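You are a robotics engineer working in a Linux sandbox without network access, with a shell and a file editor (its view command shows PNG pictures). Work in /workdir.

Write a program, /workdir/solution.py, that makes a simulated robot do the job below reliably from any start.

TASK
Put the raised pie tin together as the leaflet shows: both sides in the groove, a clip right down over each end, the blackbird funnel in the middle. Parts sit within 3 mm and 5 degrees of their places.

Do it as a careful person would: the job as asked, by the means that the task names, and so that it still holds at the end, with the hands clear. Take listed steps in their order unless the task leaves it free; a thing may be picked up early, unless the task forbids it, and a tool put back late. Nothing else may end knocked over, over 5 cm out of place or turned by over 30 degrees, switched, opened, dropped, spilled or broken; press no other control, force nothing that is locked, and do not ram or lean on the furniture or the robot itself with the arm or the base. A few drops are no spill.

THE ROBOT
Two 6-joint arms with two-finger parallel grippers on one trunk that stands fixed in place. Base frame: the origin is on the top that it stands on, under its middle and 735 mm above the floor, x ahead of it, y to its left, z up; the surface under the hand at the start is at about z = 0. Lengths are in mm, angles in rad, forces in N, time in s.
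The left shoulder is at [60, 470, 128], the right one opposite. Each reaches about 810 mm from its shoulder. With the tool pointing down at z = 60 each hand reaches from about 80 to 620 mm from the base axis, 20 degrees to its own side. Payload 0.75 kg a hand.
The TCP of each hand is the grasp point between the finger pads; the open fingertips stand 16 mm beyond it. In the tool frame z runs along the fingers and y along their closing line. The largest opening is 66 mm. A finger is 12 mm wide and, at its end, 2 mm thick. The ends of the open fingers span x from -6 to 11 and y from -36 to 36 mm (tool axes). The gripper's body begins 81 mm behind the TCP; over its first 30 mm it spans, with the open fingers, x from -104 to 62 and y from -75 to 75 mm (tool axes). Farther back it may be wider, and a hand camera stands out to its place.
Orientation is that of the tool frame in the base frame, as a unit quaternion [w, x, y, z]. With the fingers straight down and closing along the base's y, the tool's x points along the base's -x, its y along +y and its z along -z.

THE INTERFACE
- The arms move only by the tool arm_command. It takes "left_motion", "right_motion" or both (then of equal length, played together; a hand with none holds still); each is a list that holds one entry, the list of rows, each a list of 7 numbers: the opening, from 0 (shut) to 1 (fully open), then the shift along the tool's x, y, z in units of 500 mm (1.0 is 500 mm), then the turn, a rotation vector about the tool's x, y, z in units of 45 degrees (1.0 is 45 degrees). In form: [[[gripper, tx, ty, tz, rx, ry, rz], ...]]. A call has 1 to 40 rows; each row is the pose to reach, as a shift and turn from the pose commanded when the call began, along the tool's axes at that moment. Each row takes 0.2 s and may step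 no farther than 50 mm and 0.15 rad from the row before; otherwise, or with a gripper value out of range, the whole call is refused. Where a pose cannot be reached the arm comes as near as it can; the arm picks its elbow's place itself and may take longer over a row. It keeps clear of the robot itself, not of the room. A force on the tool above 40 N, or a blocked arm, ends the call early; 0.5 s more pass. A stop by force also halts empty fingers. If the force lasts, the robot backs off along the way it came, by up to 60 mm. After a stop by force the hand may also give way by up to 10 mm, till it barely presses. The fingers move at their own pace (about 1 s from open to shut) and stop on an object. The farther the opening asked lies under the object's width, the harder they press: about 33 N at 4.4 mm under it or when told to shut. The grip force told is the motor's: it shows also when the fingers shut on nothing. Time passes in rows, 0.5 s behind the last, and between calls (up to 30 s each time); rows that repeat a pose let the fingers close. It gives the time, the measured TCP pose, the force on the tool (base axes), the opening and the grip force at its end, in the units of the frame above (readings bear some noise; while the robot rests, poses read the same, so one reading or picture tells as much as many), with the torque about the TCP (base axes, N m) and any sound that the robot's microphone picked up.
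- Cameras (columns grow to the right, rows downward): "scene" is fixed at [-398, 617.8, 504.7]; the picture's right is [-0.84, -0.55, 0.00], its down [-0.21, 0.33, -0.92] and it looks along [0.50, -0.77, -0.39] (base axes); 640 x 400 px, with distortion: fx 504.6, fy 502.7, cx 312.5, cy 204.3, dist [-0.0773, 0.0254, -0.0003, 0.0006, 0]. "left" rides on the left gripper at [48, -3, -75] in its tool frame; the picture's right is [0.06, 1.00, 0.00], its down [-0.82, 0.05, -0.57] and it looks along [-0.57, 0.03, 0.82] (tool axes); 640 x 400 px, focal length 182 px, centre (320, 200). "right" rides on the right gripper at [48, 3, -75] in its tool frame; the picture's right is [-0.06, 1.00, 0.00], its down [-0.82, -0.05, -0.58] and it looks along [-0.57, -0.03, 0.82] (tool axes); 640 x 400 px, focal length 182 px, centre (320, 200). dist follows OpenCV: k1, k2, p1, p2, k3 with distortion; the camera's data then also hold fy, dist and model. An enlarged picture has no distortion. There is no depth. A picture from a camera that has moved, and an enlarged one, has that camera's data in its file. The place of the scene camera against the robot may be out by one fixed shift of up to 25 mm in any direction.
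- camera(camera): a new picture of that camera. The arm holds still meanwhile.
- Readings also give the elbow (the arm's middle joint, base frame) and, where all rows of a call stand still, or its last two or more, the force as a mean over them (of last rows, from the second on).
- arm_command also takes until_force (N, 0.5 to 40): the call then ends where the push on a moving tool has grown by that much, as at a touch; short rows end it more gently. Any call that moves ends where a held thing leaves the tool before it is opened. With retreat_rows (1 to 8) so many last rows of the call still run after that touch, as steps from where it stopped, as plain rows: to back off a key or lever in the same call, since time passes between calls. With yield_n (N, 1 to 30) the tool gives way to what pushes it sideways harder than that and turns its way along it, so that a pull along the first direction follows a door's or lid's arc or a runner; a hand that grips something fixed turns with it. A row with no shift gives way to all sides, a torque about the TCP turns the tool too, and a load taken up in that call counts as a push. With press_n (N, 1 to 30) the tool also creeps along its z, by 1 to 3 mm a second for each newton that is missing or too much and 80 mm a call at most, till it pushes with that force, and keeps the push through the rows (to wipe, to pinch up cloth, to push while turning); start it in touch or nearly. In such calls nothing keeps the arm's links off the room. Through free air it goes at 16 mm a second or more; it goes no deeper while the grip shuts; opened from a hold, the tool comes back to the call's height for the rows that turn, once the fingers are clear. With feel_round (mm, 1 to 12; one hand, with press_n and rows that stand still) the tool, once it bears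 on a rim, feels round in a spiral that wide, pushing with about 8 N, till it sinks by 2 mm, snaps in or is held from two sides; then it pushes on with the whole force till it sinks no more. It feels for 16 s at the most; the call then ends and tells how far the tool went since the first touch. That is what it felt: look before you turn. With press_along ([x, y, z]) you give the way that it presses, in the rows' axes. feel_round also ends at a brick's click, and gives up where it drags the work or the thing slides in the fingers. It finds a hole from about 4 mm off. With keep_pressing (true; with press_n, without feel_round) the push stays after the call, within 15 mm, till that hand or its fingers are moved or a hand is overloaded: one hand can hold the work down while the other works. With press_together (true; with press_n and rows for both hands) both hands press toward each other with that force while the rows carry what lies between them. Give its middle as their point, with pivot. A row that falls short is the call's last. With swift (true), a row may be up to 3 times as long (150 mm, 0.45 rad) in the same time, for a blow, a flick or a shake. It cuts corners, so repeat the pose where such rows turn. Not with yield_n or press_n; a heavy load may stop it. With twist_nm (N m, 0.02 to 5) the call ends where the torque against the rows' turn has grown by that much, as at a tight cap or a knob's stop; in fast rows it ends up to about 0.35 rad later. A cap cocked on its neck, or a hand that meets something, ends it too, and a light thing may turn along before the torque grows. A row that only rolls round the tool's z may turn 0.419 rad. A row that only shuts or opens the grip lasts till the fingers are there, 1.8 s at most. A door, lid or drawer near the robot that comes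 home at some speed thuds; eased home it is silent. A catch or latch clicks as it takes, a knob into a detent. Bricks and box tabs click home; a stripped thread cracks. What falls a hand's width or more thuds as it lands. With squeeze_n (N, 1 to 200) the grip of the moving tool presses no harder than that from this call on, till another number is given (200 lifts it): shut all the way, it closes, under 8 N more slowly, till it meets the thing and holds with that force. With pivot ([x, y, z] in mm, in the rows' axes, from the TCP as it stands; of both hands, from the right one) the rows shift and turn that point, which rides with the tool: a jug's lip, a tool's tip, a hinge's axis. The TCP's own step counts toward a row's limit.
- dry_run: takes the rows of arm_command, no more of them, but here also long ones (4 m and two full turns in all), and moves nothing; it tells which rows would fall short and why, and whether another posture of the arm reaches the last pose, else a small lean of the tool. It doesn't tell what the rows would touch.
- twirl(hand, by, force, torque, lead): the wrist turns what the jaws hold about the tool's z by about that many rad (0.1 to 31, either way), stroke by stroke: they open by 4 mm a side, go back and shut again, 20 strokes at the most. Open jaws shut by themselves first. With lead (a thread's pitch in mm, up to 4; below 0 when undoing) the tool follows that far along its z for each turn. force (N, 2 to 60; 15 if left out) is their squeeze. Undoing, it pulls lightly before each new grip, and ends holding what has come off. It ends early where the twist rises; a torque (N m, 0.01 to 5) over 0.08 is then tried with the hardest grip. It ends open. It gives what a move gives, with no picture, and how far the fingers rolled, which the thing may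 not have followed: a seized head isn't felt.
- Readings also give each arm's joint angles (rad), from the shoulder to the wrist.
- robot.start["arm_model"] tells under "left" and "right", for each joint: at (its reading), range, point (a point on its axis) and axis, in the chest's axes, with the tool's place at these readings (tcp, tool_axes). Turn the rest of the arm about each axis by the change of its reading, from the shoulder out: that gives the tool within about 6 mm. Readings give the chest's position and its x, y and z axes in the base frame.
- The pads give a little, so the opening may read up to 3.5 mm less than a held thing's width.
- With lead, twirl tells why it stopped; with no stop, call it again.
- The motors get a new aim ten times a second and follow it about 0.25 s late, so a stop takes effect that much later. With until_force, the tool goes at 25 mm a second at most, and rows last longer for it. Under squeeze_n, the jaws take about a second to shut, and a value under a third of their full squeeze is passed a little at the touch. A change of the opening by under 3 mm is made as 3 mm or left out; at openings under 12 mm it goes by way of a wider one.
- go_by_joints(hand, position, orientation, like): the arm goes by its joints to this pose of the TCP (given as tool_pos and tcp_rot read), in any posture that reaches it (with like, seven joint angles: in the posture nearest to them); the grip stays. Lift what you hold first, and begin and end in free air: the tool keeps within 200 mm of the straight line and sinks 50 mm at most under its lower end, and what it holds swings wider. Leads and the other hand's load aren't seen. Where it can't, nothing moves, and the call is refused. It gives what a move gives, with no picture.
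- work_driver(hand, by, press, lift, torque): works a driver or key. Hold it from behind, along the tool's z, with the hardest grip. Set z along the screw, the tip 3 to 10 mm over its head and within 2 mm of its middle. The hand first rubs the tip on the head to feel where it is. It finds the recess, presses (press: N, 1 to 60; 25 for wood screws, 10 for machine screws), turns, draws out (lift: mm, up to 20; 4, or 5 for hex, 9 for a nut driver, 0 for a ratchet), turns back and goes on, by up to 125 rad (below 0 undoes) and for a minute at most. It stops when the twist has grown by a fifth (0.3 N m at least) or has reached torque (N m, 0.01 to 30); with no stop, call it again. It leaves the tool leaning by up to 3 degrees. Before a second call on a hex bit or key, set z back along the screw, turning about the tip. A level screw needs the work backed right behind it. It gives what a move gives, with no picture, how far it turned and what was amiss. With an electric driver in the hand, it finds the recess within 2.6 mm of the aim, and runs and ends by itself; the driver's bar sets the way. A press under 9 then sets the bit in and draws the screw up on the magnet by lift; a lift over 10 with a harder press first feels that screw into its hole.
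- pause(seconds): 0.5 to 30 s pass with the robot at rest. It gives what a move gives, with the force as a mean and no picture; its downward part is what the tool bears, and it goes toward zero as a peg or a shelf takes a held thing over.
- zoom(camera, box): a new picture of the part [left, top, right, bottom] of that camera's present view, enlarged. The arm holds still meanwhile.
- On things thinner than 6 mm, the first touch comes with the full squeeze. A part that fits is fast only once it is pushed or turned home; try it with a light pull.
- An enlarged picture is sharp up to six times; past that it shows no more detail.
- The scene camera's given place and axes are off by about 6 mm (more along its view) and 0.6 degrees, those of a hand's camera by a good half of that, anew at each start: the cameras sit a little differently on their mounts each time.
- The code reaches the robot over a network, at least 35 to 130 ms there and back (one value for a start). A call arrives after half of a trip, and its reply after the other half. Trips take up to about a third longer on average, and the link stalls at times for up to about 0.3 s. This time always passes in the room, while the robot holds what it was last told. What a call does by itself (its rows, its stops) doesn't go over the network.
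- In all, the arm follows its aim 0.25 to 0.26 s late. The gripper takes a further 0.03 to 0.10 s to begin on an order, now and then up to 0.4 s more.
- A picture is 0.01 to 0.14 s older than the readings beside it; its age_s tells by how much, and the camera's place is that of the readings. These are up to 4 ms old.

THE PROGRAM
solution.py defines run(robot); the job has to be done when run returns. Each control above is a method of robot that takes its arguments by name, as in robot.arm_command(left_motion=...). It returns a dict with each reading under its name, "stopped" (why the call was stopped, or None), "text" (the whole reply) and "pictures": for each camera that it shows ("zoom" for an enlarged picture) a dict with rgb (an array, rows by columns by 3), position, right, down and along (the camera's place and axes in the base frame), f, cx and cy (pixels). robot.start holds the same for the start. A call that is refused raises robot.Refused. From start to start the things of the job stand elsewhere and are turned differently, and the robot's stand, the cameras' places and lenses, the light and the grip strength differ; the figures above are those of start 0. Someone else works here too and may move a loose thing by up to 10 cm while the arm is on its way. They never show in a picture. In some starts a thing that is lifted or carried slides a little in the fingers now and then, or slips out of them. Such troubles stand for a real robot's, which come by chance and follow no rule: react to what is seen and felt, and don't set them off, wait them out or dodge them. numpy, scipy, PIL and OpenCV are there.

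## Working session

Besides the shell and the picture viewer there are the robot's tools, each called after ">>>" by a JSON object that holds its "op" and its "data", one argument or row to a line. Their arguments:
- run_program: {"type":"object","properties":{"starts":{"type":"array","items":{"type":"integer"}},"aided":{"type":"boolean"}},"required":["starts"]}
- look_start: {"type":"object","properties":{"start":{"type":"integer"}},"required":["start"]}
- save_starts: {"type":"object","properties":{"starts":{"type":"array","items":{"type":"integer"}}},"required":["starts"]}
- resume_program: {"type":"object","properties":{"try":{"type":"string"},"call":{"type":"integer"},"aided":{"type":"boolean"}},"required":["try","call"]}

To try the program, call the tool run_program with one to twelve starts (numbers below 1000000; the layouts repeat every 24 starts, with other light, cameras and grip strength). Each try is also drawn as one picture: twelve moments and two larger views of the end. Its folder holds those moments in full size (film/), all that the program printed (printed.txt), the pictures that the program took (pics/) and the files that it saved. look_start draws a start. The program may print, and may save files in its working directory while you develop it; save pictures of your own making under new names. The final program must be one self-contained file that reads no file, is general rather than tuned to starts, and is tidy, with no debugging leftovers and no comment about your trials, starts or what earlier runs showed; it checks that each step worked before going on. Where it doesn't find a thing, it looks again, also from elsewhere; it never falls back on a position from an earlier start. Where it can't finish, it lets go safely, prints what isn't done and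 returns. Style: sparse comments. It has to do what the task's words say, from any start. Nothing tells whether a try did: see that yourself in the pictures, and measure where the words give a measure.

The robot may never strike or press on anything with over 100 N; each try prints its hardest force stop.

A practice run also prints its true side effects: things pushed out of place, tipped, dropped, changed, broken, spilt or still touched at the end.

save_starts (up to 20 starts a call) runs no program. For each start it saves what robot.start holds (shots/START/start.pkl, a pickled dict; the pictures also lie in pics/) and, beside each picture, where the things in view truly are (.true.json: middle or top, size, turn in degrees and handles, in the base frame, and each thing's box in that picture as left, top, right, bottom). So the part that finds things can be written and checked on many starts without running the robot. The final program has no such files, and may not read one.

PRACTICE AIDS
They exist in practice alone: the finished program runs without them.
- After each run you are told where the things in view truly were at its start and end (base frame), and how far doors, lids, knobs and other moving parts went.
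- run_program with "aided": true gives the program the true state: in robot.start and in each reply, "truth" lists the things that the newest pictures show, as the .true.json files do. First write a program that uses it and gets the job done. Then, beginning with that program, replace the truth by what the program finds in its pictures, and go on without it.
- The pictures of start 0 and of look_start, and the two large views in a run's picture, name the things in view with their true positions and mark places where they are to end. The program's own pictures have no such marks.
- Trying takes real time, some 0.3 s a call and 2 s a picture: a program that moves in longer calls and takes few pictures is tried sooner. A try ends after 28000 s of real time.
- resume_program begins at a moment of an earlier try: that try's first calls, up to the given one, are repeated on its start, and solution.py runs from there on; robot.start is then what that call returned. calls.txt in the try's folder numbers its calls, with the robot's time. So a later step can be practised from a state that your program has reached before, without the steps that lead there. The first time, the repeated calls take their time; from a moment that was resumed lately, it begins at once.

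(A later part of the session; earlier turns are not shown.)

```bash
cd /workdir && cat src/p3.py src/p4.py
```

```text
# ---------------------------------------------------------------- estimation

class Unknown:
    """Numbers that the graph estimates; their prior is zero."""

    def __init__(self, graph, sigma):
        self.value, self.sigma = np.zeros(len(sigma)), np.asarray(sigma, float)
        self.index = graph.add(self)


class Link(Unknown):
    """An uncertain pose in a chain of poses; it gives along and about the pivot's axes."""

    def __init__(self, graph, prior, sigma, pivot=None):
        super().__init__(graph, sigma)
        self.pivot = prior if pivot is None else pivot
        self.rest = inverse(self.pivot) @ prior

    def pose(self):
        return self.pivot @ from_twist(self.value) @ self.rest

    def extend(self, T):
        T = T @ self.pivot @ from_twist(self.value)
        return T @ self.rest, adjoint(T)


class Stance:
    """The start of a chain: a hand at given joint readings."""

    def __init__(self, hand, q):
        self.hand, self.q, self.load, self.index = hand, q, hand.gravity(q), hand.errors.index

    def extend(self, _):
        axes, origins, T = self.hand.frames(self.q + self.hand.error(self.load))
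        twists = np.hstack([np.cross(origins, axes), axes]).T
        return T, np.hstack([twists, twists * self.load])


def chain_pose(chain):
    T = np.eye(4)
    for element in chain:
        T = element.extend(T)[0]
    return T


class Graph:
    """Least squares over the arms' errors and the things' poses, from all sightings."""

    def __init__(self):
        self.unknowns, self.sightings, self.covariance = [], [], np.zeros((0, 0))

    def add(self, unknown):
        first = len(self.covariance)
        self.covariance = block_diag(self.covariance, np.diag(unknown.sigma ** 2))
        self.unknowns.append(unknown)
        return slice(first, len(self.covariance))

    def drop_last(self):
        first = self.unknowns.pop().index.start
        self.covariance = self.covariance[:first, :first]

    def relative(self, origin, target):
        """The pose of one chain's end from the other's, and its derivative in the target's frame."""
        ends, J = [], np.zeros((6, len(self.covariance)))
        for chain, sign in ((origin, -1), (target, 1)):
            T = np.eye(4)
            for element in chain:
                T, columns = element.extend(T)
                J[:, element.index] += sign * columns
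            ends.append(T)
        return inverse(ends[0]) @ ends[1], adjoint(inverse(ends[1])) @ J

    def predict(self, origin, target):
        T, J = self.relative(origin, target)
        return T, J @ self.covariance @ J.T

    def solve(self, rounds=2):
        sigma = np.concatenate([u.sigma for u in self.unknowns])
        for _ in range(rounds):
            rows, misses = [np.diag(1 / sigma)], [np.concatenate([u.value for u in self.unknowns]) / sigma]
            for camera, target, match in self.sightings:
                T, J = self.relative(camera, target)
                miss = match.weights @ to_twist(inverse(match.T) @ T) + match.miss
                trust = 1 if match.fresh else (1 + (miss @ miss / 25) ** 2) ** -0.25
                rows.append(trust * match.weights @ J)
                misses.append(trust * miss)
            A = np.vstack(rows) * sigma
            self.covariance = np.linalg.inv(A.T @ A) * np.outer(sigma, sigma)
            step = -self.covariance @ (np.concatenate(misses) @ A / sigma)
            for u in self.unknowns:
                u.value = u.value + step[u.index]
            for _, _, match in self.sightings:
                match.fresh = False


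def camera_pose(data):
    left, _, right = np.linalg.svd(np.stack([data["right"], data["down"], data["along"]], 1))
    return pose(data["position"], left @ right)


class Hand(Arm):
    """An arm with its calibration: true poses instead of read ones."""

    def __init__(self, robot, name, graph):
        super().__init__(robot, name)
        self.graph, self.held, self.tint = graph, None, np.array([75.0, 100.0, 130.0])
        self.errors = Unknown(graph, [0.015, 0.02, 0.02, 0.05, 0.05, 0.05, 1e-3, 0.02, 0.025, 0.08, 0.08, 0.05])
        self.given_mount = inverse(self.forward(self.q)) @ camera_pose(robot.start["pictures"][name])
        self.mount = Link(graph, self.given_mount, spread((2.4, 2.4, 4.5), 0.4))
        self.renew()

    def renew(self):
        """Allows for a new small error, as after a long move or a change of load."""
        self.drift, self.drift_q = Link(self.graph, np.eye(4), spread(0.3, 0.08)), self.q

    def follow(self, path, pace=1.0, free=True, **options):
        reason = super().follow(path, pace, free, **options)
        if np.linalg.norm(self.q - self.drift_q) > 0.6:
            self.renew()
        return reason

    def error(self, load):
        return self.errors.value[:6] + self.errors.value[6:] * load

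    def chain(self):
        return [Stance(self, self.q), self.drift]

    def tool(self, q=None):
        q = self.q if q is None else q
        return self.forward(q + self.error(self.gravity(q))) @ self.drift.pose()

    def joints(self, T):
        """The readings at which the tool truly has this pose, or None."""
        true = self.backward(T @ inverse(self.drift.pose()))
        q = true - self.error(self.gravity(true - self.error(self.gravity(true))))
        return q if (q > LOWEST).all() and (q < HIGHEST).all() and true[2] > BEND + 0.05 else None

    def bodies(self, q=None, opening=None):
        """The two fingers, palm, camera, forearm, upper arm and pedestal."""
        q = self.q if q is None else q
        opening = self.width if opening is None else opening
        origins, T = self.frames(q)[1], self.tool(q)
        parts = [(FINGERS[s], T @ pose(s * opening / 2 * Y)) for s in (-1, 1)] + [(PALM, T), (LENS, T)]
        for limb, origin, pitch in zip(LIMBS, origins[2:0:-1], (q[1] + q[2], q[1])):
            parts.append((limb, pose(origin, rot_z(q[0]) @ rot_y(pitch))))
        return parts + [(PEDESTAL, pose(self.shoulder * [1, 1, 0]))]


class Thing:
    """A thing on the table (no parent), on another thing or in a hand."""

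    def __init__(self, name, body, graph):
        self.name, self.kind, self.body, self.graph, self.level = name, body, body, graph, True
        self.parent = self.link = self.last = None

    def put(self, parent, T, shift, turning):
        """Gives it a new pose on its parent, uncertain by so many mm and degrees."""
        pivot, sigma = pose(apply(T, self.body.centre)), spread(shift, turning)
        if parent is None and self.level:
            sigma[2:5] = spread(0.02, 0.01)[2:5]
        elif isinstance(parent, Hand):
            pivot, sigma = np.eye(4), sigma * [1, 0.5, 1, 0.6, 1.6, 0.6]
            if self.body is CLIP:  # the pads keep its flats square
                sigma[[1, 3, 5]] = spread(0.3, 0.5)[[1, 3, 5]]
        self.parent, self.link = parent, Link(self.graph, T, sigma, pivot)

    def loosen(self, shift, turning, drop=0.0, slide=0.0):
        """Makes its pose uncertain anew, so many mm lower and so many degrees along a side's curve."""
        R = rot_z(slide * DEG)
        move = pose(ARC_CENTRE * (R @ Y - Y) - drop * self.pose()[2, :3], R)
        self.put(self.parent, self.link.pose() @ move, shift, turning)

    def lose(self):
        self.last, self.parent, self.link = self.pose() if self.known() else self.last, None, None

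    def chain(self):
        return (self.parent.chain() if self.parent else []) + [self.link]

    def known(self):
        return self.link is not None and (not isinstance(self.parent, Thing) or self.parent.known())

    def pose(self):
        return chain_pose(self.chain())


def frame(parent):
    return parent.pose() if parent else np.eye(4)


# ---------------------------------------------------------------- vision

FOCUS, FRAME = 181.5, np.array([640, 400])


def ramp(value, low, high):
    return np.clip((value - low) / (high - low), 0, 1)


def warmth(colours):
    return (colours[..., 0] - colours[..., 2]) / (colours[..., 0] + colours[..., 2] + 0.2)


def framing(points):
    """The part of a hand camera's view that holds these points, given in its frame, with a margin."""
    pixels = (points[:, :2] / np.maximum(points[:, 2:], 20) * FOCUS + FRAME / 2).clip(0, FRAME)
    margin = 6 + 10 * FOCUS / max(np.median(points[:, 2]), 50)
    size = FRAME * np.clip(((np.ptp(pixels, axis=0) + 2 * margin) / FRAME).max(), 1 / 6, 1)
    return ((pixels.min(0) + pixels.max(0) - size) / 2).clip(0, FRAME - size), size


class Picture:
    """A hand camera's picture, with colours relative to the table top's."""

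    def __init__(self, hand, data):
        rgb = data["rgb"].astype(np.float32)
        self.hand, self.f, self.features = hand, data["f"], None
        self.size = np.array(rgb.shape[1::-1])
        self.centre = np.array([data["cx"], data["cy"]]) - 0.5
        r, g, b = rgb[::4, ::4].reshape(-1, 3).T
        blue = (b > 1.2 * r) & (g > 1.07 * r) & (b > 0.97 * g) & (b > 50)
        if blue.mean() > 0.05:
            tint = np.median([r[blue], g[blue], b[blue]], axis=1)
            hand.tint = tint if self.f < 250 else hand.tint * tint[1] / hand.tint[1]
        self.colours = rgb / hand.tint.astype(np.float32)
        hand.q = (hand.q + hand.backward(camera_pose(data) @ inverse(hand.given_mount))) / 2
        self.stances = {hand: hand.chain(), hand.other: hand.other.chain()}
        self.chain = self.stances[hand] + [hand.mount]
        self.own = [(body, inverse(hand.tool()) @ T) for body, T in hand.bodies()[:2]]
        self.others = hand.other.bodies() + hand.bodies()[4:]

    def pose(self):
        return chain_pose(self.chain)

    def chain_to(self, thing):
        return self.stances[thing.parent] + [thing.link] if thing.parent in self.stances else thing.chain()

    def project(self, points):
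        return points[..., :2] / np.maximum(points[..., 2:], 1) * self.f + self.centre

    def covers(self, points):
        pixels = self.project(points)
        return (points[..., 2] > 15) & ((pixels > 3) & (pixels < self.size - 4)).all(-1)

    def robot(self):
        """The robot's parts in the camera's frame."""
        to_camera, from_tool = inverse(self.pose()), inverse(self.hand.mount.pose())
        return [(b, from_tool @ T) for b, T in self.own] + [(b, to_camera @ T) for b, T in self.others]


def visible_edges(body, T, blockers, covers):
    """The edges of a body that a camera sees; all poses are in the camera's frame."""
    eye = inverse(T)[:3, 3]
    facing = np.einsum("nkj,nj->nk", body.edges["faces"], eye - body.edges["point"]) > 0
    edges = body.edges[(facing[:, 0] != facing[:, 1]) & covers(apply(T, body.edges["point"]))]
    sight = unit(edges["point"] - eye)
    edges = edges[np.linalg.norm(np.cross(sight, edges["tangent"]), axis=1) > 0.2]
    outside = edges["point"] + 0.4 * edges["outward"] * edges["outline"][:, None]
    edges = edges[~body.hides(eye, outside, -0.2, np.where(edges["outline"], 1000.0, -2.5))]
    middle = apply(T, body.centre)
    for blocker, B in blockers:
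        centre = apply(B, blocker.centre)
        share = np.clip(centre @ middle / (middle @ middle), 0, 1)
        if len(edges) and np.linalg.norm(centre - share * middle) < blocker.radius + body.radius:
            back, margin = inverse(B), -0.5 if blocker is body else 1.0
            edges = edges[~blocker.hides(back[:3, 3], apply(back @ T, edges["point"]), margin, -4.0)]
    return edges


def edge_geometry(edges, T, f):
    """Each edge point in the camera's frame, its outward direction in the picture, and how far
    it moves that way, in pixels, with a twist of the body."""
    R, points = T[:3, :3], apply(T, edges["point"])
    across = np.cross(points, edges["tangent"] @ R.T)
    across *= np.where(((edges["outward"] @ R.T) * across).sum(1) < 0, -1, 1)[:, None]
    across /= np.linalg.norm(across[:, :2], axis=1, keepdims=True) + 1e-9
    slope = across * (f / np.maximum(points[:, 2:], 1)) @ R
    return points, across[:, :2], np.hstack([slope, np.cross(edges["point"], slope)])


def edge_response(picture, edges, pixels, normals, offsets, grain, scale):
    """How strongly, and how clearly, each edge shows at offsets of half a grain along its normal,
    and which bright rims are lost in a background as bright."""
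    spots = pixels[:, None] + offsets[:, None] * normals[:, None]
    aside = grain * normals[:, None, ::-1] * [1, -1]
    colours = sum(cv2.remap(picture.colours, (spots + k * aside).astype(np.float32), None, cv2.INTER_LINEAR,
                            borderMode=cv2.BORDER_REPLICATE) for k in (-1, 0, 1)) / 3
    kind = edges["kind"][:, None]
    value = np.select([kind == DARK, kind == WARM], [-colours.mean(-1), warmth(colours)], colours[..., 0])
    response = -6 * gaussian_filter1d(value, 2, order=1, mode="nearest")
    slopes = 6 * gaussian_filter1d(colours, 2, axis=1, order=1, mode="nearest")
    response = np.where(kind == STEP, np.hypot(slopes.mean(-1), 3 * slopes.std(-1)), response)
    level = np.where(kind == WARM, 0.4, np.abs(gaussian_filter1d(value, 5, mode="nearest")) + 0.15)

    def beside(profiles, millimetres):
        shift = (np.sign(millimetres) * (np.abs(millimetres) * 2 * scale / grain + 3)).round().astype(int)
        return np.take_along_axis(profiles, (np.arange(len(offsets)) + shift[:, None]).clip(0, len(offsets) - 1), 1)

    smooth = gaussian_filter1d(value, 1.5, mode="nearest")
    height = np.where(kind == RIDGE, 2 * (smooth - np.maximum(beside(smooth, -1), beside(smooth, 1))), response)
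    clarity = np.tanh(np.maximum(height, 0) / level / 0.4)
    clarity *= np.where(kind == ON_TABLE, ramp(beside(warmth(colours), 4), 0.2, 0.1), 1)
    crest = gaussian_filter1d(value, max(1.5, 1.3 * np.median(scale) / grain), mode="nearest")
    inside, outside = (beside(smooth, millimetres)[:, len(offsets) // 2] for millimetres in (-1.5, 1.5))
    outshone = (edges["kind"] == RIDGE) & (outside > 1.6) & (outside > 1.25 * inside)
    return np.where(kind == RIDGE, crest, response), clarity, outshone


def edge_weights(scale):
    return 1 / (0.35 ** 2 + (0.15 * scale) ** 2) / max(1, len(scale) / 25)


def model_doubt(body, edges, T):
    """The covariance of the twist by which errors of the model and of the readings mislead a fit."""
    middle = edges["point"].mean(0)
    sight, levers = middle - inverse(T)[:3, 3], edges["point"] - middle
    zoom, *turning = (body.error / (1 + np.linalg.norm(np.cross(levers, axis), axis=1).max())
                      for axis in (unit(sight), X, Y, Z))
    twists = np.column_stack([adjoint(inverse(T)) * spread(0.1, 0.045), np.append(zoom * sight, np.zeros(3)),
                              adjoint(pose(middle)) * spread(body.error, np.degrees(turning))])
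    return twists @ twists.T


def condense(J, misses, weights, floor):
    """Turns many edges into six weighted equations that are no surer than a floor."""
    Q, R = np.linalg.qr(J * np.sqrt(weights)[:, None])
    whiten = np.linalg.inv(np.linalg.cholesky(np.eye(6) + R @ floor @ R.T))
    return whiten @ R, -whiten @ Q.T @ (misses * np.sqrt(weights))


class Match:
    """A body's pose in a camera's frame, from its edges and a Gaussian expectation."""

    def __init__(self, picture, body, T, covariance, blockers, rng):
        self.T, self.count, self.share = T, 0, 0.0
        self.fresh, self.in_view, self.good = True, False, False
        for stage in range(7):
            if stage in (0, 3):
                edges = visible_edges(body, self.T, blockers, picture.covers)
                if len(edges) < 14:
                    return
            if stage == 0:
                doubt = covariance + model_doubt(body, edges, T)
                prior, step = np.linalg.inv(doubt), np.zeros(6)
            points, normals, J = edge_geometry(edges, self.T, picture.f)
            scale = picture.f / np.maximum(points[:, 2], 15)
            grain = max(0.7, 0.25 * np.median(scale))
            reach = min(3 * np.sqrt(((J @ doubt) * J).sum(1).max()), 90 * grain)
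            if stage == 0:
                least_share = body.least_share * (0.75 if reach < 4 * np.median(scale) else 1)
            offsets = np.arange(-(n := int(2 * reach / grain) + 14), n + 1) * grain / 2
            pixels = picture.project(points)
            response, score, outshone = edge_response(picture, edges, pixels, normals, offsets, grain, scale)
            move, window = np.zeros(6), max(2 * grain, reach / 5)
            if reach > 3 * grain:
                move = self.search(score, J, doubt, prior, step, grain, window, rng)
            found, clarity = self.peaks(response, score, offsets, J @ move, window)
            for width in np.geomspace(window, max(grain, window / 3), 4):
                weight = clarity * edge_weights(scale) / (1 + ((found - J @ move) / width) ** 2) ** 2
                information = J.T @ (J * weight[:, None])
                move = np.linalg.solve(information + prior, J.T @ (weight * found) - prior @ step)
            step = step + move
            self.T, doubt = T @ from_twist(step), doubt * 0.2
        left = found - J @ move
        agreeing = (np.abs(left) < np.maximum(0.9, 0.45 * scale)) & (clarity > 0.3)
        self.count, self.share = agreeing.sum(), agreeing.sum() / max(1, (agreeing | ~outshone).sum())
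        self.in_view, self.good = True, self.count >= 12 and self.share > least_share
        self.surprise = np.sqrt(step @ prior @ step)
        self.edges, self.agreeing, self.left = edges, agreeing, left
        self.weights, self.miss = condense(J, left, weight, model_doubt(body, edges, self.T))

    @staticmethod
    def search(score, J, doubt, prior, step, grain, window, rng):
        """The likeliest of many random moves."""
        tolerant = cv2.dilate(score.astype(np.float32), np.ones((1, 2 * int(window / grain) + 1), np.uint8))
        moves = rng.standard_normal((1500, 6)) @ np.linalg.cholesky(doubt).T * rng.uniform(0, 1.5, (1500, 1))
        columns = (moves @ J.T * 2 / grain + score.shape[1] / 2).astype(int).clip(0, score.shape[1] - 1)
        support = tolerant[np.arange(len(J)), columns].mean(1)
        return moves[np.argmax(60 * support - 0.5 * (((moves + step) @ prior) * (moves + step)).sum(1))]

    @staticmethod
    def peaks(response, score, offsets, expected, window):
        before, here, after = response[:, :-2], response[:, 1:-1], response[:, 2:]
        nearness = np.exp(-0.5 * ((offsets[1:-1] - expected[:, None]) / window) ** 2)
        merit = score[:, 1:-1] * ((here >= before) & (here > after)) * (nearness > 0.05)
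        best = np.arange(len(merit)), (merit * nearness).argmax(1)
        bend = np.minimum(before[best] - 2 * here[best] + after[best], -1e-9)
        fine = np.clip((before[best] - after[best]) / (2 * bend), -0.5, 0.5) * (offsets[1] - offsets[0])
        return offsets[1:-1][best[1]] + fine, merit[best]
```

View /tmp/m.png

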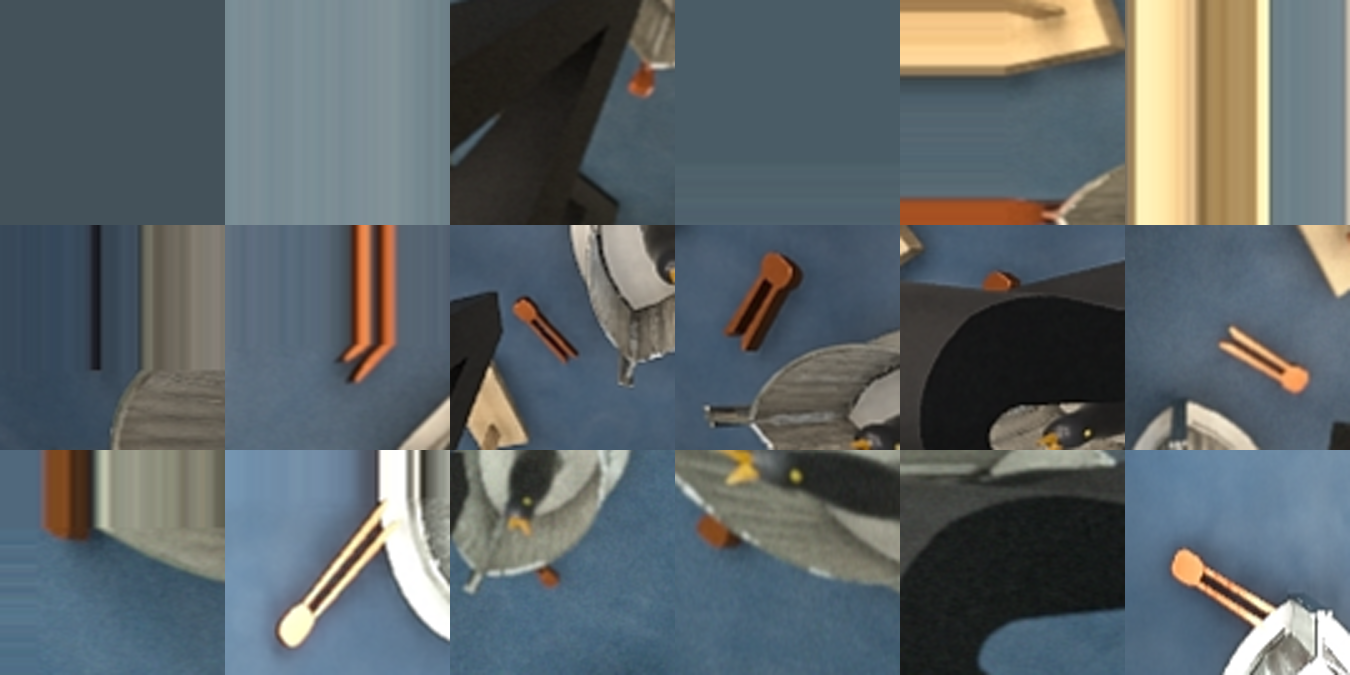

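```bash
cd /workdir && sh build.sh && cp dev/stub.py solution.py && cat dev/sum.sh && cat dev/devrun.py && cat src/p1.py
```

```text
#!/bin/sh
# sum.sh RUN: troubles, re-seats and true offsets
cd /workdir/dev; python ev.py $1; for d in ../runs/$1*; do n=$(grep -c "raised" $d/trace.txt); p=$(grep -c "gripped" $d/trace.txt); t=$(grep -h "TROUBLE\|Error" $d/trace.txt | sed 's/TROUBLE //' | tr '\n' ';'); [ "$p" != 5 -o -n "$t" ] && echo "${d##*start}: picks $p reseats $n $t"; done; true
"""solution.py for development: logs calls, draws every match."""
import sys,os,traceback,time; os.environ['OPENBLAS_NUM_THREADS']='1'; sys.path[:0]=['/workdir','/workdir/dev']
import pie,numpy as np,cv2
from wrap import Log
from off import draw
np.set_printoptions(precision=1,suppress=True,linewidth=170)
def run(robot,main=None):
    r=Log(robot);os.makedirs('fits',exist_ok=True);f=open('trace.txt','w');t0=time.time()
    notes=[]
    def rep(*w): print(f'{r.n:3}',*w,*notes[-6:],file=f,flush=True);notes.clear()
    pie.report=rep
    mt=pie.Scene.match_thing;fits=[]
    names={id(v):k for k,v in vars(pie).items() if isinstance(v,pie.Body)};names.update({id(v):f'FINGERS[{k}]' for k,v in pie.FINGERS.items()});names.update({id(v):f'LIMBS[{k}]' for k,v in enumerate(pie.LIMBS)})
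    def match_thing(s,p,t):
        m=mt(s,p,t)
        if m.in_view and r.n>16:
            T,C=s.graph.predict(p.chain,t.chain());I=pie.inverse(p.pose())
            bl=[(names[id(b)],B) for b,B in p.robot()+[(b,I@B) for b,B in s.solids(t)]]
            fits.append((r.n,t.name,m.T,m.edges['point'],m.agreeing,m.good,m.surprise,(names[id(t.body)],T,C,bl,p.hand.tint)))
            if t.name!='base' or m.share<.85: notes.append(f'{t.name[:2]}{m.count}/{len(m.edges)}s{m.surprise:.0f}')
        return m
    pie.Scene.match_thing=match_thing
    lk=pie.Job.look
    def look(job,hand,things,*a):
        seen=lk(job,hand,things,*a);tr=r.log[-1][2].get('truth')
        if tr:
            def err(t):
                T=t.pose();c=pie.apply(T,{'base':(0,0,8.5),'funnel':(0,0,46),'clip':(0,0,34),'side':(0,24.5,37.5)}.get(t.name,(0,0,33)))
                k=[e for e in tr if t.name in e['name'] and ('holder' in e['name'])==('holder' in t.name)]
                if not k: return None
                e=min(k,key=lambda e:np.linalg.norm(c-e['centre']));return np.r_[c-e['centre'],(pie.heading(T)/pie.DEG-e['yaw']+90)%180-90],e['tilt']
            es=[(t.name,err(t)) for t in things[:2]]
            print('    err',*(f'{n}{e[0]}t{e[1]}' for n,e in es if e is not None),file=f,flush=True)
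        return seen
    pie.Job.look=look
    try: (main or pie.run)(r)
    except Exception: traceback.print_exc(file=f);print(traceback.format_exc().splitlines()[-1])
    finally:
        pie.Scene.match_thing=mt;pie.Job.look=lk
        r.save();import pickle;pickle.dump(fits,open('fits.pkl','wb'));os.rmdir('fits');rep('real',round(time.time()-t0),'cpu',round(time.process_time()),{k:(len(v),round(sum(v))) for k,v in r.t.items()})
"""Assembles the raised pie tin in the leaflet's order: funnel, two sides, two clips.

The hand cameras fit edge models of the parts. The same fits calibrate the soft arms.
Lengths are in mm, angles in rad, poses are 4 x 4 matrices, twists are (shift, turn).
"""
import itertools

import cv2
import numpy as np
from scipy.linalg import block_diag
from scipy.ndimage import gaussian_filter1d
from scipy.spatial import ConvexHull
from scipy.spatial.transform import Rotation

DEG = np.pi / 180
X, Y, Z = np.eye(3)
DOWN = np.diag([-1.0, 1.0, -1.0])


class Trouble(Exception):
    """A step didn't work."""


# ---------------------------------------------------------------- geometry

def unit(v):
    return v / (np.linalg.norm(v, axis=-1, keepdims=True) + 1e-12)


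def turn(vector):
    return cv2.Rodrigues(np.asarray(vector, float))[0]


def turn_vector(R):
    sine = np.array([R[2, 1] - R[1, 2], R[0, 2] - R[2, 0], R[1, 0] - R[0, 1]]) / 2
    cosine = (np.trace(R) - 1) / 2
    if cosine < -0.99:
        return cv2.Rodrigues(np.ascontiguousarray(R))[0].ravel()
    return unit(sine) * np.arctan2(np.linalg.norm(sine), cosine)


def rot_y(angle):
    c, s = np.cos(angle), np.sin(angle)
    return np.array([[c, 0, s], [0, 1, 0], [-s, 0, c]])


def rot_z(angle):
    c, s = np.cos(angle), np.sin(angle)
    return np.array([[c, -s, 0], [s, c, 0], [0, 0, 1]])


def pose(position=(0, 0, 0), R=None):
    T = np.eye(4)
    T[:3, 3] = position
    if R is not None:
        T[:3, :3] = R
    return T


def inverse(T):
    return pose(-T[:3, 3] @ T[:3, :3], T[:3, :3].T)


def apply(T, points):
    return np.asarray(points, float) @ T[:3, :3].T + T[:3, 3]


def from_twist(twist):
    return pose(twist[:3], turn(twist[3:]))


def to_twist(T):
    return np.concatenate([T[:3, 3], turn_vector(T[:3, :3])])


def adjoint(T):
    (x, y, z), R = T[:3, 3], T[:3, :3]
    A = np.zeros((6, 6))
    A[:3, :3] = A[3:, 3:] = R
    A[:3, 3:] = np.array([[0, -z, y], [z, 0, -x], [-y, x, 0]]) @ R
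    return A


def distance(A, B):
    return np.linalg.norm(A[:3, 3] - B[:3, 3])


def tilt(T):
    return np.arccos(np.clip(T[2, 2], -1, 1))


def heading(T):
    return np.arctan2(T[1, 0] - T[0, 1], T[0, 0] + T[1, 1])


def spread(shift, turning):
    return np.concatenate([np.broadcast_to(shift, 3), np.broadcast_to(turning, 3) * DEG]).astype(float)


def between(A, B, share):
    return A @ from_twist(share * to_twist(inverse(A) @ B))


# ---------------------------------------------------------------- arms

UPPER_ARM, FOREARM, HAND = np.hypot(300, 60), 300.0, 199.75
BEND = np.arctan2(60, 300)
LOWEST = np.array([-2.9, -1.2, 0.40, -2.9, 0.30, -2.95])
HIGHEST = np.array([2.9, 1.18, 2.95, 2.9, 2.13, 2.95])
SLACK = np.array([0.7, 1.0, 1.2, 2.0, 2.0, 2.5]) / 1000
FULL_OPENING = 66.0


class Arm:
    """Kinematics and motion of one arm, in the joint angles that its motors read."""

    def __init__(self, robot, name):
        self.robot, self.name, self.other = robot, name, None
        self.side = 1 if name == "left" else -1
        self.shoulder = np.array([60, 470 * self.side, 128.0])
        self.opening = FULL_OPENING
        self.friction = np.array([[0, 0, -2, 0, -9, 0], [5, 8, 5, 2, 2.5, 4]]).T / 1000
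        self.doubt = np.tile(np.diag([0.004, 0.002]) ** 2, (6, 1, 1))
        self.read(robot.start)
        self.aim = self.forward(self.q + self.lead(self.q, 0))

    def frames(self, q):
        upper = rot_z(q[0])
        fore = upper @ rot_y(q[1] + q[2])
        cuff = fore @ rot_z(q[3])
        R = cuff @ rot_y(q[4]) @ rot_z(q[5])
        elbow = self.shoulder + UPPER_ARM * (upper @ rot_y(q[1] + BEND))[:, 2]
        wrist = elbow + FOREARM * fore[:, 2]
        axes = np.array([Z, upper[:, 1], upper[:, 1], fore[:, 2], cuff[:, 1], R[:, 2]])
        origins = np.array([self.shoulder, self.shoulder, elbow, wrist, wrist, wrist])
        return axes, origins, pose(wrist + HAND * R[:, 2], R)

    def forward(self, q):
        return self.frames(q)[2]

    def backward(self, T):
        wrist = T[:3, 3] - HAND * T[:3, 2] - self.shoulder
        reach = np.linalg.norm(wrist)
        slope = np.arctan2(np.hypot(*wrist[:2]), wrist[2])
        excess = UPPER_ARM ** 2 - FOREARM ** 2
        upper = slope - np.arccos(min(1, (reach ** 2 + excess) / (2 * UPPER_ARM * reach))) - BEND
        fore = slope + np.arccos(np.clip((reach ** 2 - excess) / (2 * FOREARM * reach), -1, 1))
        azimuth = np.arctan2(wrist[1], wrist[0])
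        M = (rot_z(azimuth) @ rot_y(fore)).T @ T[:3, :3]
        return np.array([azimuth, upper, fore - upper, np.arctan2(M[1, 2], M[0, 2]),
                         np.arccos(np.clip(M[2, 2], -1, 1)), np.arctan2(M[2, 1], -M[2, 0])])

    def gravity(self, q):
        """The joints' load from the arm's own weight, in rough units."""
        axes, origins, T = self.frames(q)
        palm = origins[3] + 100 * T[:3, 2]
        load = np.zeros(6)
        for mass, point, joints in ((0.7, origins[2], 2), (0.7, origins[3], 3), (0.6, palm, 6),
                                    (0.3, palm - 50 * T[:3, 0], 6)):
            lever = point - origins[:joints]
            load[:joints] += mass * (lever[:, 0] * axes[:joints, 1] - lever[:, 1] * axes[:joints, 0])
        return load / 1000

    def band(self, q):
        return np.array([1, 0.33 + 1.1 * self.gravity(q)[1], 1, 1, 1, 1])

    def lead(self, q, heading):
        """How far the command is ahead of joints that have last moved that way."""
        sag = np.array([0, -0.02 * self.gravity(q)[1], 0, 0, 0, 0])
        return sag + self.friction[:, 0] + self.friction[:, 1] * self.band(q) * heading

    def learn(self, heading, travel):
        """Kalman update of each joint's offset and friction from where it came to rest."""
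        self.doubt[:, 0, 0] += 0.0004 ** 2 + (0.004 * min(travel, 1)) ** 2
        surprise = self.backward(self.aim) - self.q - self.lead(self.q, heading)
        for j in np.flatnonzero(heading):
            H = np.array([1, self.band(self.q)[j] * heading[j]])
            gain = self.doubt[j] @ H / (H @ self.doubt[j] @ H + 0.002 ** 2)
            self.friction[j] += gain * np.clip(surprise[j], -0.012, 0.012)
            self.doubt[j] -= np.outer(gain, H @ self.doubt[j])
        self.friction[:, 1] = np.maximum(self.friction[:, 1], 0.001)

    def read(self, reply):
        R = Rotation.from_quat(np.roll(reply[self.name + "_tcp_rot"], -1)).as_matrix()
        self.q = self.backward(pose(reply[self.name + "_tool_pos"], R))
        self.width = reply[self.name + "_grip_width"]
        self.force = np.array(reply[self.name + "_contact_force"])

    def read_both(self, reply):
        """An arm at rest creeps on toward its command, so the other one is read too."""
        self.read(reply)
        self.other.read(reply)

    def send(self, aims, **options):
        """Plays commanded poses; returns why the robot cut them short, or None."""
        while aims:
            twists = [to_twist(inverse(self.aim) @ T) for T in aims[:40]]
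            rows = [[self.opening / FULL_OPENING, *(t[:3] / 500), *(t[3:] / (45 * DEG))]
                    for t in itertools.takewhile(lambda t: np.linalg.norm(t[3:]) < 2.8, twists)]
            motion = {self.name + "_motion": [np.array(rows).tolist()]}
            reply = self.robot.arm_command(**motion, **options)
            self.aim, aims = aims[len(rows) - 1], aims[len(rows):]
            self.read_both(reply)
            reason = reply["stopped"] or ("out of reach" if "out of reach" in reply["text"] else None)
            if reason:
                self.rest()
                return reason
        return None

    def rest(self):
        """Commands the pose that the arm has: that takes the load off it and makes the command known."""
        reply = self.robot.pause(seconds=0.5)
        self.read_both(reply)
        self.aim = self.forward(self.q + self.lead(self.q, 0))
        orientation = np.roll(Rotation.from_matrix(self.aim[:3, :3]).as_quat(), 1)
        try:
            self.read_both(self.robot.go_by_joints(hand=self.name, position=self.aim[:3, 3].tolist(),
                                                   orientation=orientation.tolist(),
                                                   like=list(reply[self.name + "_joint angles"])))
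        except self.robot.Refused:
            self.doubt[:, 0, 0] += 0.008 ** 2

    def timed(self, path, pace):
        """Spaces rows along a joint path, easing in and out."""
        path = np.array([self.q, *path])
        poses = [self.forward(q) for q in path]
        legs = [max(distance(A, B) / 28, np.abs(b - a).max() / 0.1, np.abs(b - a).sum() / 0.2,
                    np.linalg.norm(turn_vector(A[:3, :3].T @ B[:3, :3])) / 0.1, 1e-9)
                for a, b, A, B in zip(path, path[1:], poses, poses[1:])]
        along = np.concatenate([[0], np.cumsum(legs)]) / pace
        for count in itertools.count(2):
            k = np.arange(count)
            speed = np.minimum(1, np.minimum((k + 1) / 3, (count - k - 0.5) / 4))
            if speed.sum() >= along[-1]:
                break
        marks = np.cumsum(speed) / speed.sum() * along[-1]
        return np.stack([np.interp(marks, along, joint) for joint in path.T], 1)

    def follow(self, path, pace=1.0, free=True, **options):
        """Moves along a joint path, leading each joint by its friction and sag."""
        start = anchor = self.q
        strain = self.backward(self.aim) - start - self.lead(start, 0)
        resting = np.clip(strain / (self.friction[:, 1] * self.band(start)), -2, 2)
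        heading, aims = np.zeros(6), []
        for q in self.timed(path, pace):
            moving = np.abs(q - anchor) > SLACK
            heading = np.where(moving, np.sign(q - anchor), heading)
            anchor = np.where(moving, q, anchor)
            goal = np.where(heading == 0, start, q)
            aims.append(self.forward(goal + self.lead(q, np.where(heading == 0, resting, heading))))
        reason = self.send(aims + [aims[-1]] * 2, **options)
        if free and not reason:
            self.learn(heading, np.linalg.norm(self.q - start))
        return reason

    def nudge(self, shift):
        """Adds a small shift to the command, and whatever each joint lacks to overcome its friction."""
        step, command = self.backward(pose(shift) @ self.forward(self.q)) - self.q, self.backward(self.aim)
        heading = np.sign(step) * (np.abs(step) > SLACK)
        lacking = np.maximum(heading * (self.q + self.lead(self.q, 0.8 * heading) - command), 0)
        aim = self.forward(command + step + heading * lacking)
        return self.send([between(self.aim, aim, 0.5), aim, aim])

    def grip(self, opening):
        self.opening = opening
        self.send([self.aim] * 4)
```

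>>> {"op": "run_program", "data": {
  "starts": [404,411,412,413,414,415,416,417,418,419,420,421],
  "aided": true
}}

```text
start 404: the program ran to its end; ended at 600 s after 298 calls; force stops 0; side effects: none; picture: runs/030_start404/film.png
truly, at the start (base frame, mm): pie tin base middle [186.0, -6.0, 9.0], turned 49.0 degrees; fluted tin side middle [106.0, 265.0, 38.0], turned 146.0 degrees; fluted tin side middle [290.0, -352.0, 38.0], turned 29.0 degrees; copper clip middle [32.0, -272.0, 50.0], turned -68.0 degrees; copper clip middle [55.0, -328.0, 50.0], turned -68.0 degrees; blackbird pie funnel middle [-5.0, -127.0, 46.0], turned -121.0 degrees; leaflet middle [437.0, -24.0, 133.0], turned -89.0 degrees; clip holder middle [44.0, -300.0, 33.0], turned -68.0 degrees
truly, at the end (base frame, mm): pie tin base middle [187.0, -6.0, 9.0], turned 49.0 degrees; fluted tin side middle [206.0, -22.0, 42.0], turned -131.0 degrees; fluted tin side middle [168.0, 11.0, 42.0], turned 49.0 degrees; copper clip middle [128.0, -73.0, 63.0], turned -132.0 degrees; copper clip middle [247.0, 62.0, 63.0], turned 48.0 degrees; blackbird pie funnel middle [187.0, -5.0, 57.0], turned -131.0 degrees; clip holder middle [44.0, -300.0, 33.0], turned -68.0 degrees

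start 411: the program ran to its end; ended at 682 s after 343 calls; force stops 0; side effects: none; picture: runs/030_start411/film.png
truly, at the start (base frame, mm): pie tin base middle [143.0, 24.0, 9.0], turned -88.0 degrees; fluted tin side middle [242.0, 297.0, 38.0], turned -70.0 degrees; fluted tin side middle [233.0, -200.0, 38.0], turned -76.0 degrees; copper clip middle [75.0, -181.0, 50.0], turned -114.0 degrees; copper clip middle [51.0, -236.0, 50.0], turned -114.0 degrees; blackbird pie funnel middle [34.0, 84.0, 46.0], turned -105.0 degrees; leaflet middle [511.0, 36.0, 133.0], turned -98.0 degrees; clip holder middle [63.0, -209.0, 33.0], turned -114.0 degrees
truly, at the end (base frame, mm): pie tin base middle [143.0, 23.0, 9.0], turned -88.0 degrees; fluted tin side middle [119.0, 23.0, 42.0], turned 92.0 degrees; fluted tin side middle [168.0, 24.0, 42.0], turned -88.0 degrees; copper clip middle [146.0, -66.0, 63.0], turned -88.0 degrees; copper clip middle [140.0, 112.0, 63.0], turned 92.0 degrees; blackbird pie funnel middle [143.0, 23.0, 57.0], turned -88.0 degrees; clip holder middle [63.0, -209.0, 33.0], turned -115.0 degrees

start 412: the program ran to its end; ended at 669 s after 296 calls; force stops 0; side effects: rp side1 is still touched; picture: runs/030_start412/film.png
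truly, at the start (base frame, mm): pie tin base middle [201.0, 31.0, 9.0], turned -145.0 degrees; fluted tin side middle [85.0, 340.0, 38.0], turned 7.0 degrees; fluted tin side middle [310.0, -195.0, 38.0], turned 32.0 degrees; copper clip middle [88.0, -177.0, 50.0], turned -94.0 degrees; copper clip middle [83.0, -237.0, 50.0], turned -94.0 degrees; blackbird pie funnel middle [95.0, 200.0, 46.0], turned -108.0 degrees; leaflet middle [499.0, 123.0, 133.0], turned -82.0 degrees; clip holder middle [86.0, -207.0, 33.0], turned -94.0 degrees
truly, at the end (base frame, mm): pie tin base middle [202.0, 31.0, 9.0], turned -145.0 degrees; fluted tin side middle [37.0, 148.0, 25.0], turned 75.0 degrees; fluted tin side middle [188.0, 52.0, 42.0], turned 34.0 degrees; copper clip middle [88.0, -177.0, 50.0], turned -94.0 degrees; copper clip middle [83.0, -237.0, 50.0], turned -94.0 degrees; blackbird pie funnel middle [202.0, 31.0, 57.0], turned 35.0 degrees; clip holder middle [86.0, -207.0, 33.0], turned -94.0 degrees; leaflet middle [499.0, 123.0, 133.0], turned -82.0 degrees
the first side: the side isn't where it was
the second side: the side slipped out
the second side: the side slipped out
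the second side: the side slipped out
the second side: no hand can move the side
the second side: no hand can move the side
the second side: no hand can move the side
the second side: no hand can move the side
Not done: the second side, the first clip, the second clip

start 413: the program ran to its end; ended at 632 s after 313 calls; force stops 0; side effects: none; picture: runs/030_start413/film.png
truly, at the start (base frame, mm): pie tin base middle [192.0, 84.0, 9.0], turned -30.0 degrees; fluted tin side middle [199.0, 319.0, 38.0], turned 51.0 degrees; fluted tin side middle [195.0, -313.0, 38.0], turned -74.0 degrees; copper clip middle [76.0, -208.0, 50.0], turned -106.0 degrees; copper clip middle [59.0, -266.0, 50.0], turned -106.0 degrees; blackbird pie funnel middle [13.0, 192.0, 46.0], turned 51.0 degrees; clip holder middle [68.0, -237.0, 33.0], turned -106.0 degrees
truly, at the end (base frame, mm): pie tin base middle [193.0, 84.0, 9.0], turned -30.0 degrees; fluted tin side middle [206.0, 104.0, 42.0], turned -30.0 degrees; fluted tin side middle [181.0, 62.0, 42.0], turned 150.0 degrees; copper clip middle [115.0, 127.0, 63.0], turned -31.0 degrees; copper clip middle [271.0, 38.0, 63.0], turned 151.0 degrees; blackbird pie funnel middle [193.0, 83.0, 57.0], turned 149.0 degrees; clip holder middle [66.0, -237.0, 33.0], turned -106.0 degrees

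start 414: the program ran to its end; ended at 647 s after 335 calls; force stops 0; side effects: none; picture: runs/030_start414/film.png
truly, at the start (base frame, mm): pie tin base middle [172.0, -115.0, 9.0], turned 10.0 degrees; fluted tin side middle [233.0, 135.0, 38.0], turned 36.0 degrees; fluted tin side middle [296.0, -346.0, 38.0], turned -90.0 degrees; copper clip middle [72.0, -264.0, 50.0], turned -63.0 degrees; copper clip middle [99.0, -318.0, 50.0], turned -63.0 degrees; blackbird pie funnel middle [106.0, 7.0, 46.0], turned -55.0 degrees; leaflet middle [493.0, -25.0, 133.0], turned -86.0 degrees; clip holder middle [86.0, -291.0, 33.0], turned -63.0 degrees
truly, at the end (base frame, mm): pie tin base middle [172.0, -116.0, 9.0], turned 10.0 degrees; fluted tin side middle [168.0, -91.0, 42.0], turned 11.0 degrees; fluted tin side middle [177.0, -140.0, 42.0], turned -169.0 degrees; copper clip middle [84.0, -132.0, 63.0], turned 10.0 degrees; copper clip middle [261.0, -99.0, 63.0], turned 10.0 degrees; blackbird pie funnel middle [172.0, -115.0, 57.0], turned 10.0 degrees; clip holder middle [86.0, -291.0, 33.0], turned -63.0 degrees
the first side: the side isn't where it was

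start 415: the program ran to its end; ended at 567 s after 277 calls; force stops 0; side effects: none; picture: runs/030_start415/film.png
truly, at the start (base frame, mm): pie tin base middle [156.0, 22.0, 9.0], turned 77.0 degrees; fluted tin side middle [302.0, 399.0, 38.0], turned -146.0 degrees; fluted tin side middle [242.0, -248.0, 38.0], turned 112.0 degrees; copper clip middle [89.0, -143.0, 50.0], turned -89.0 degrees; copper clip middle [90.0, -203.0, 50.0], turned -89.0 degrees; blackbird pie funnel middle [18.0, 110.0, 46.0], turned 149.0 degrees; clip holder middle [90.0, -173.0, 33.0], turned -89.0 degrees; leaflet middle [475.0, -22.0, 133.0], turned -89.0 degrees
truly, at the end (base frame, mm): pie tin base middle [156.0, 21.0, 9.0], turned 77.0 degrees; fluted tin side middle [132.0, 27.0, 42.0], turned 77.0 degrees; fluted tin side middle [180.0, 15.0, 42.0], turned -103.0 degrees; copper clip middle [176.0, 108.0, 63.0], turned -101.0 degrees; copper clip middle [137.0, -66.0, 63.0], turned -103.0 degrees; blackbird pie funnel middle [156.0, 21.0, 57.0], turned -104.0 degrees; clip holder middle [90.0, -173.0, 33.0], turned -89.0 degrees

start 416: the program ran to its end; ended at 605 s after 315 calls; force stops 0; side effects: none; picture: runs/030_start416/film.png
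truly, at the start (base frame, mm): pie tin base middle [174.0, -47.0, 9.0], turned -174.0 degrees; fluted tin side middle [178.0, -282.0, 38.0], turned 88.0 degrees; fluted tin side middle [105.0, 301.0, 38.0], turned -165.0 degrees; copper clip middle [228.0, 116.0, 50.0], turned 102.0 degrees; copper clip middle [216.0, 175.0, 50.0], turned 102.0 degrees; blackbird pie funnel middle [317.0, -231.0, 46.0], turned -104.0 degrees; clip holder middle [222.0, 146.0, 33.0], turned 102.0 degrees
truly, at the end (base frame, mm): pie tin base middle [174.0, -48.0, 9.0], turned -174.0 degrees; fluted tin side middle [176.0, -72.0, 42.0], turned -174.0 degrees; fluted tin side middle [171.0, -23.0, 42.0], turned 6.0 degrees; copper clip middle [84.0, -57.0, 63.0], turned -173.0 degrees; copper clip middle [263.0, -37.0, 63.0], turned 6.0 degrees; blackbird pie funnel middle [174.0, -48.0, 57.0], turned -174.0 degrees; clip holder middle [223.0, 146.0, 33.0], turned 102.0 degrees

start 417: the program ran to its end; ended at 681 s after 342 calls; force stops 0; side effects: none; picture: runs/030_start417/film.png
truly, at the start (base frame, mm): pie tin base middle [228.0, -79.0, 9.0], turned 162.0 degrees; fluted tin side middle [138.0, 211.0, 38.0], turned -93.0 degrees; fluted tin side middle [316.0, -317.0, 38.0], turned 113.0 degrees; copper clip middle [66.0, -236.0, 50.0], turned -124.0 degrees; copper clip middle [32.0, -286.0, 50.0], turned -124.0 degrees; blackbird pie funnel middle [90.0, 73.0, 46.0], turned 0.0 degrees; clip holder middle [49.0, -261.0, 33.0], turned -124.0 degrees
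truly, at the end (base frame, mm): pie tin base middle [228.0, -79.0, 9.0], turned 162.0 degrees; fluted tin side middle [236.0, -55.0, 42.0], turned -19.0 degrees; fluted tin side middle [220.0, -102.0, 42.0], turned 161.0 degrees; copper clip middle [143.0, -50.0, 63.0], turned -19.0 degrees; copper clip middle [315.0, -108.0, 63.0], turned -19.0 degrees; blackbird pie funnel middle [229.0, -79.0, 57.0], turned -18.0 degrees; clip holder middle [49.0, -261.0, 33.0], turned -124.0 degrees
the second side: the side slipped out

start 418: the program ran to its end; ended at 580 s after 286 calls; force stops 0; side effects: none; picture: runs/030_start418/film.png
truly, at the start (base frame, mm): pie tin base middle [219.0, 49.0, 9.0], turned 73.0 degrees; fluted tin side middle [354.0, 312.0, 38.0], turned -13.0 degrees; fluted tin side middle [288.0, -298.0, 38.0], turned 74.0 degrees; copper clip middle [154.0, -188.0, 50.0], turned -83.0 degrees; copper clip middle [161.0, -247.0, 50.0], turned -83.0 degrees; blackbird pie funnel middle [205.0, 233.0, 46.0], turned 141.0 degrees; clip holder middle [157.0, -217.0, 33.0], turned -83.0 degrees
truly, at the end (base frame, mm): pie tin base middle [220.0, 48.0, 9.0], turned 73.0 degrees; fluted tin side middle [244.0, 40.0, 42.0], turned -107.0 degrees; fluted tin side middle [197.0, 56.0, 42.0], turned 73.0 degrees; copper clip middle [194.0, -38.0, 63.0], turned -107.0 degrees; copper clip middle [247.0, 134.0, 63.0], turned 73.0 degrees; blackbird pie funnel middle [221.0, 48.0, 57.0], turned 72.0 degrees; clip holder middle [158.0, -217.0, 33.0], turned -83.0 degrees

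start 419: the program ran to its end; ended at 562 s after 287 calls; force stops 0; side effects: none; picture: runs/030_start419/film.png
truly, at the start (base frame, mm): pie tin base middle [209.0, -28.0, 9.0], turned -56.0 degrees; fluted tin side middle [179.0, 253.0, 38.0], turned 175.0 degrees; fluted tin side middle [290.0, -343.0, 38.0], turned 3.0 degrees; copper clip middle [109.0, -201.0, 50.0], turned -66.0 degrees; copper clip middle [134.0, -256.0, 50.0], turned -66.0 degrees; blackbird pie funnel middle [36.0, 151.0, 46.0], turned -105.0 degrees; clip holder middle [122.0, -228.0, 33.0], turned -66.0 degrees; leaflet middle [471.0, -62.0, 133.0], turned -91.0 degrees
truly, at the end (base frame, mm): pie tin base middle [210.0, -30.0, 9.0], turned -56.0 degrees; fluted tin side middle [231.0, -16.0, 42.0], turned -57.0 degrees; fluted tin side middle [189.0, -43.0, 42.0], turned 123.0 degrees; copper clip middle [160.0, 46.0, 63.0], turned -57.0 degrees; copper clip middle [260.0, -106.0, 63.0], turned 123.0 degrees; blackbird pie funnel middle [210.0, -30.0, 57.0], turned -55.0 degrees; clip holder middle [121.0, -229.0, 33.0], turned -65.0 degrees

start 420: the program ran to its end; ended at 555 s after 283 calls; force stops 0; side effects: none; picture: runs/030_start420/film.png
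truly, at the start (base frame, mm): pie tin base middle [181.0, 20.0, 9.0], turned -81.0 degrees; fluted tin side middle [143.0, 312.0, 38.0], turned 64.0 degrees; fluted tin side middle [270.0, -203.0, 38.0], turned -175.0 degrees; copper clip middle [31.0, -179.0, 50.0], turned -90.0 degrees; blackbird pie funnel middle [13.0, 228.0, 46.0], turned 2.0 degrees; leaflet middle [439.0, 144.0, 133.0], turned -96.0 degrees; clip holder middle [31.0, -149.0, 33.0], turned -90.0 degrees
truly, at the end (base frame, mm): pie tin base middle [182.0, 19.0, 9.0], turned -81.0 degrees; fluted tin side middle [207.0, 22.0, 42.0], turned -81.0 degrees; fluted tin side middle [158.0, 15.0, 42.0], turned 99.0 degrees; copper clip middle [168.0, 108.0, 63.0], turned -80.0 degrees; copper clip middle [196.0, -70.0, 63.0], turned -80.0 degrees; blackbird pie funnel middle [182.0, 18.0, 57.0], turned 99.0 degrees; leaflet middle [439.0, 144.0, 133.0], turned -96.0 degrees; clip holder middle [32.0, -149.0, 33.0], turned -90.0 degrees

start 421: the program ran to its end; ended at 600 s after 297 calls; force stops 0; side effects: none; picture: runs/030_start421/film.png
truly, at the start (base frame, mm): pie tin base middle [187.0, -70.0, 9.0], turned -77.0 degrees; fluted tin side middle [264.0, 298.0, 38.0], turned 170.0 degrees; fluted tin side middle [250.0, -319.0, 38.0], turned -98.0 degrees; blackbird pie funnel middle [57.0, 89.0, 46.0], turned -71.0 degrees; leaflet middle [472.0, -125.0, 133.0], turned -93.0 degrees; clip holder middle [106.0, -283.0, 33.0], turned -88.0 degrees
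truly, at the end (base frame, mm): pie tin base middle [187.0, -70.0, 9.0], turned -77.0 degrees; fluted tin side middle [163.0, -75.0, 42.0], turned 102.0 degrees; fluted tin side middle [212.0, -64.0, 42.0], turned -78.0 degrees; copper clip middle [168.0, 18.0, 63.0], turned -78.0 degrees; copper clip middle [206.0, -158.0, 63.0], turned -78.0 degrees; blackbird pie funnel middle [187.0, -70.0, 57.0], turned -78.0 degrees; clip holder middle [107.0, -283.0, 33.0], turned -88.0 degrees; leaflet middle [472.0, -125.0, 133.0], turned -93.0 degrees
```

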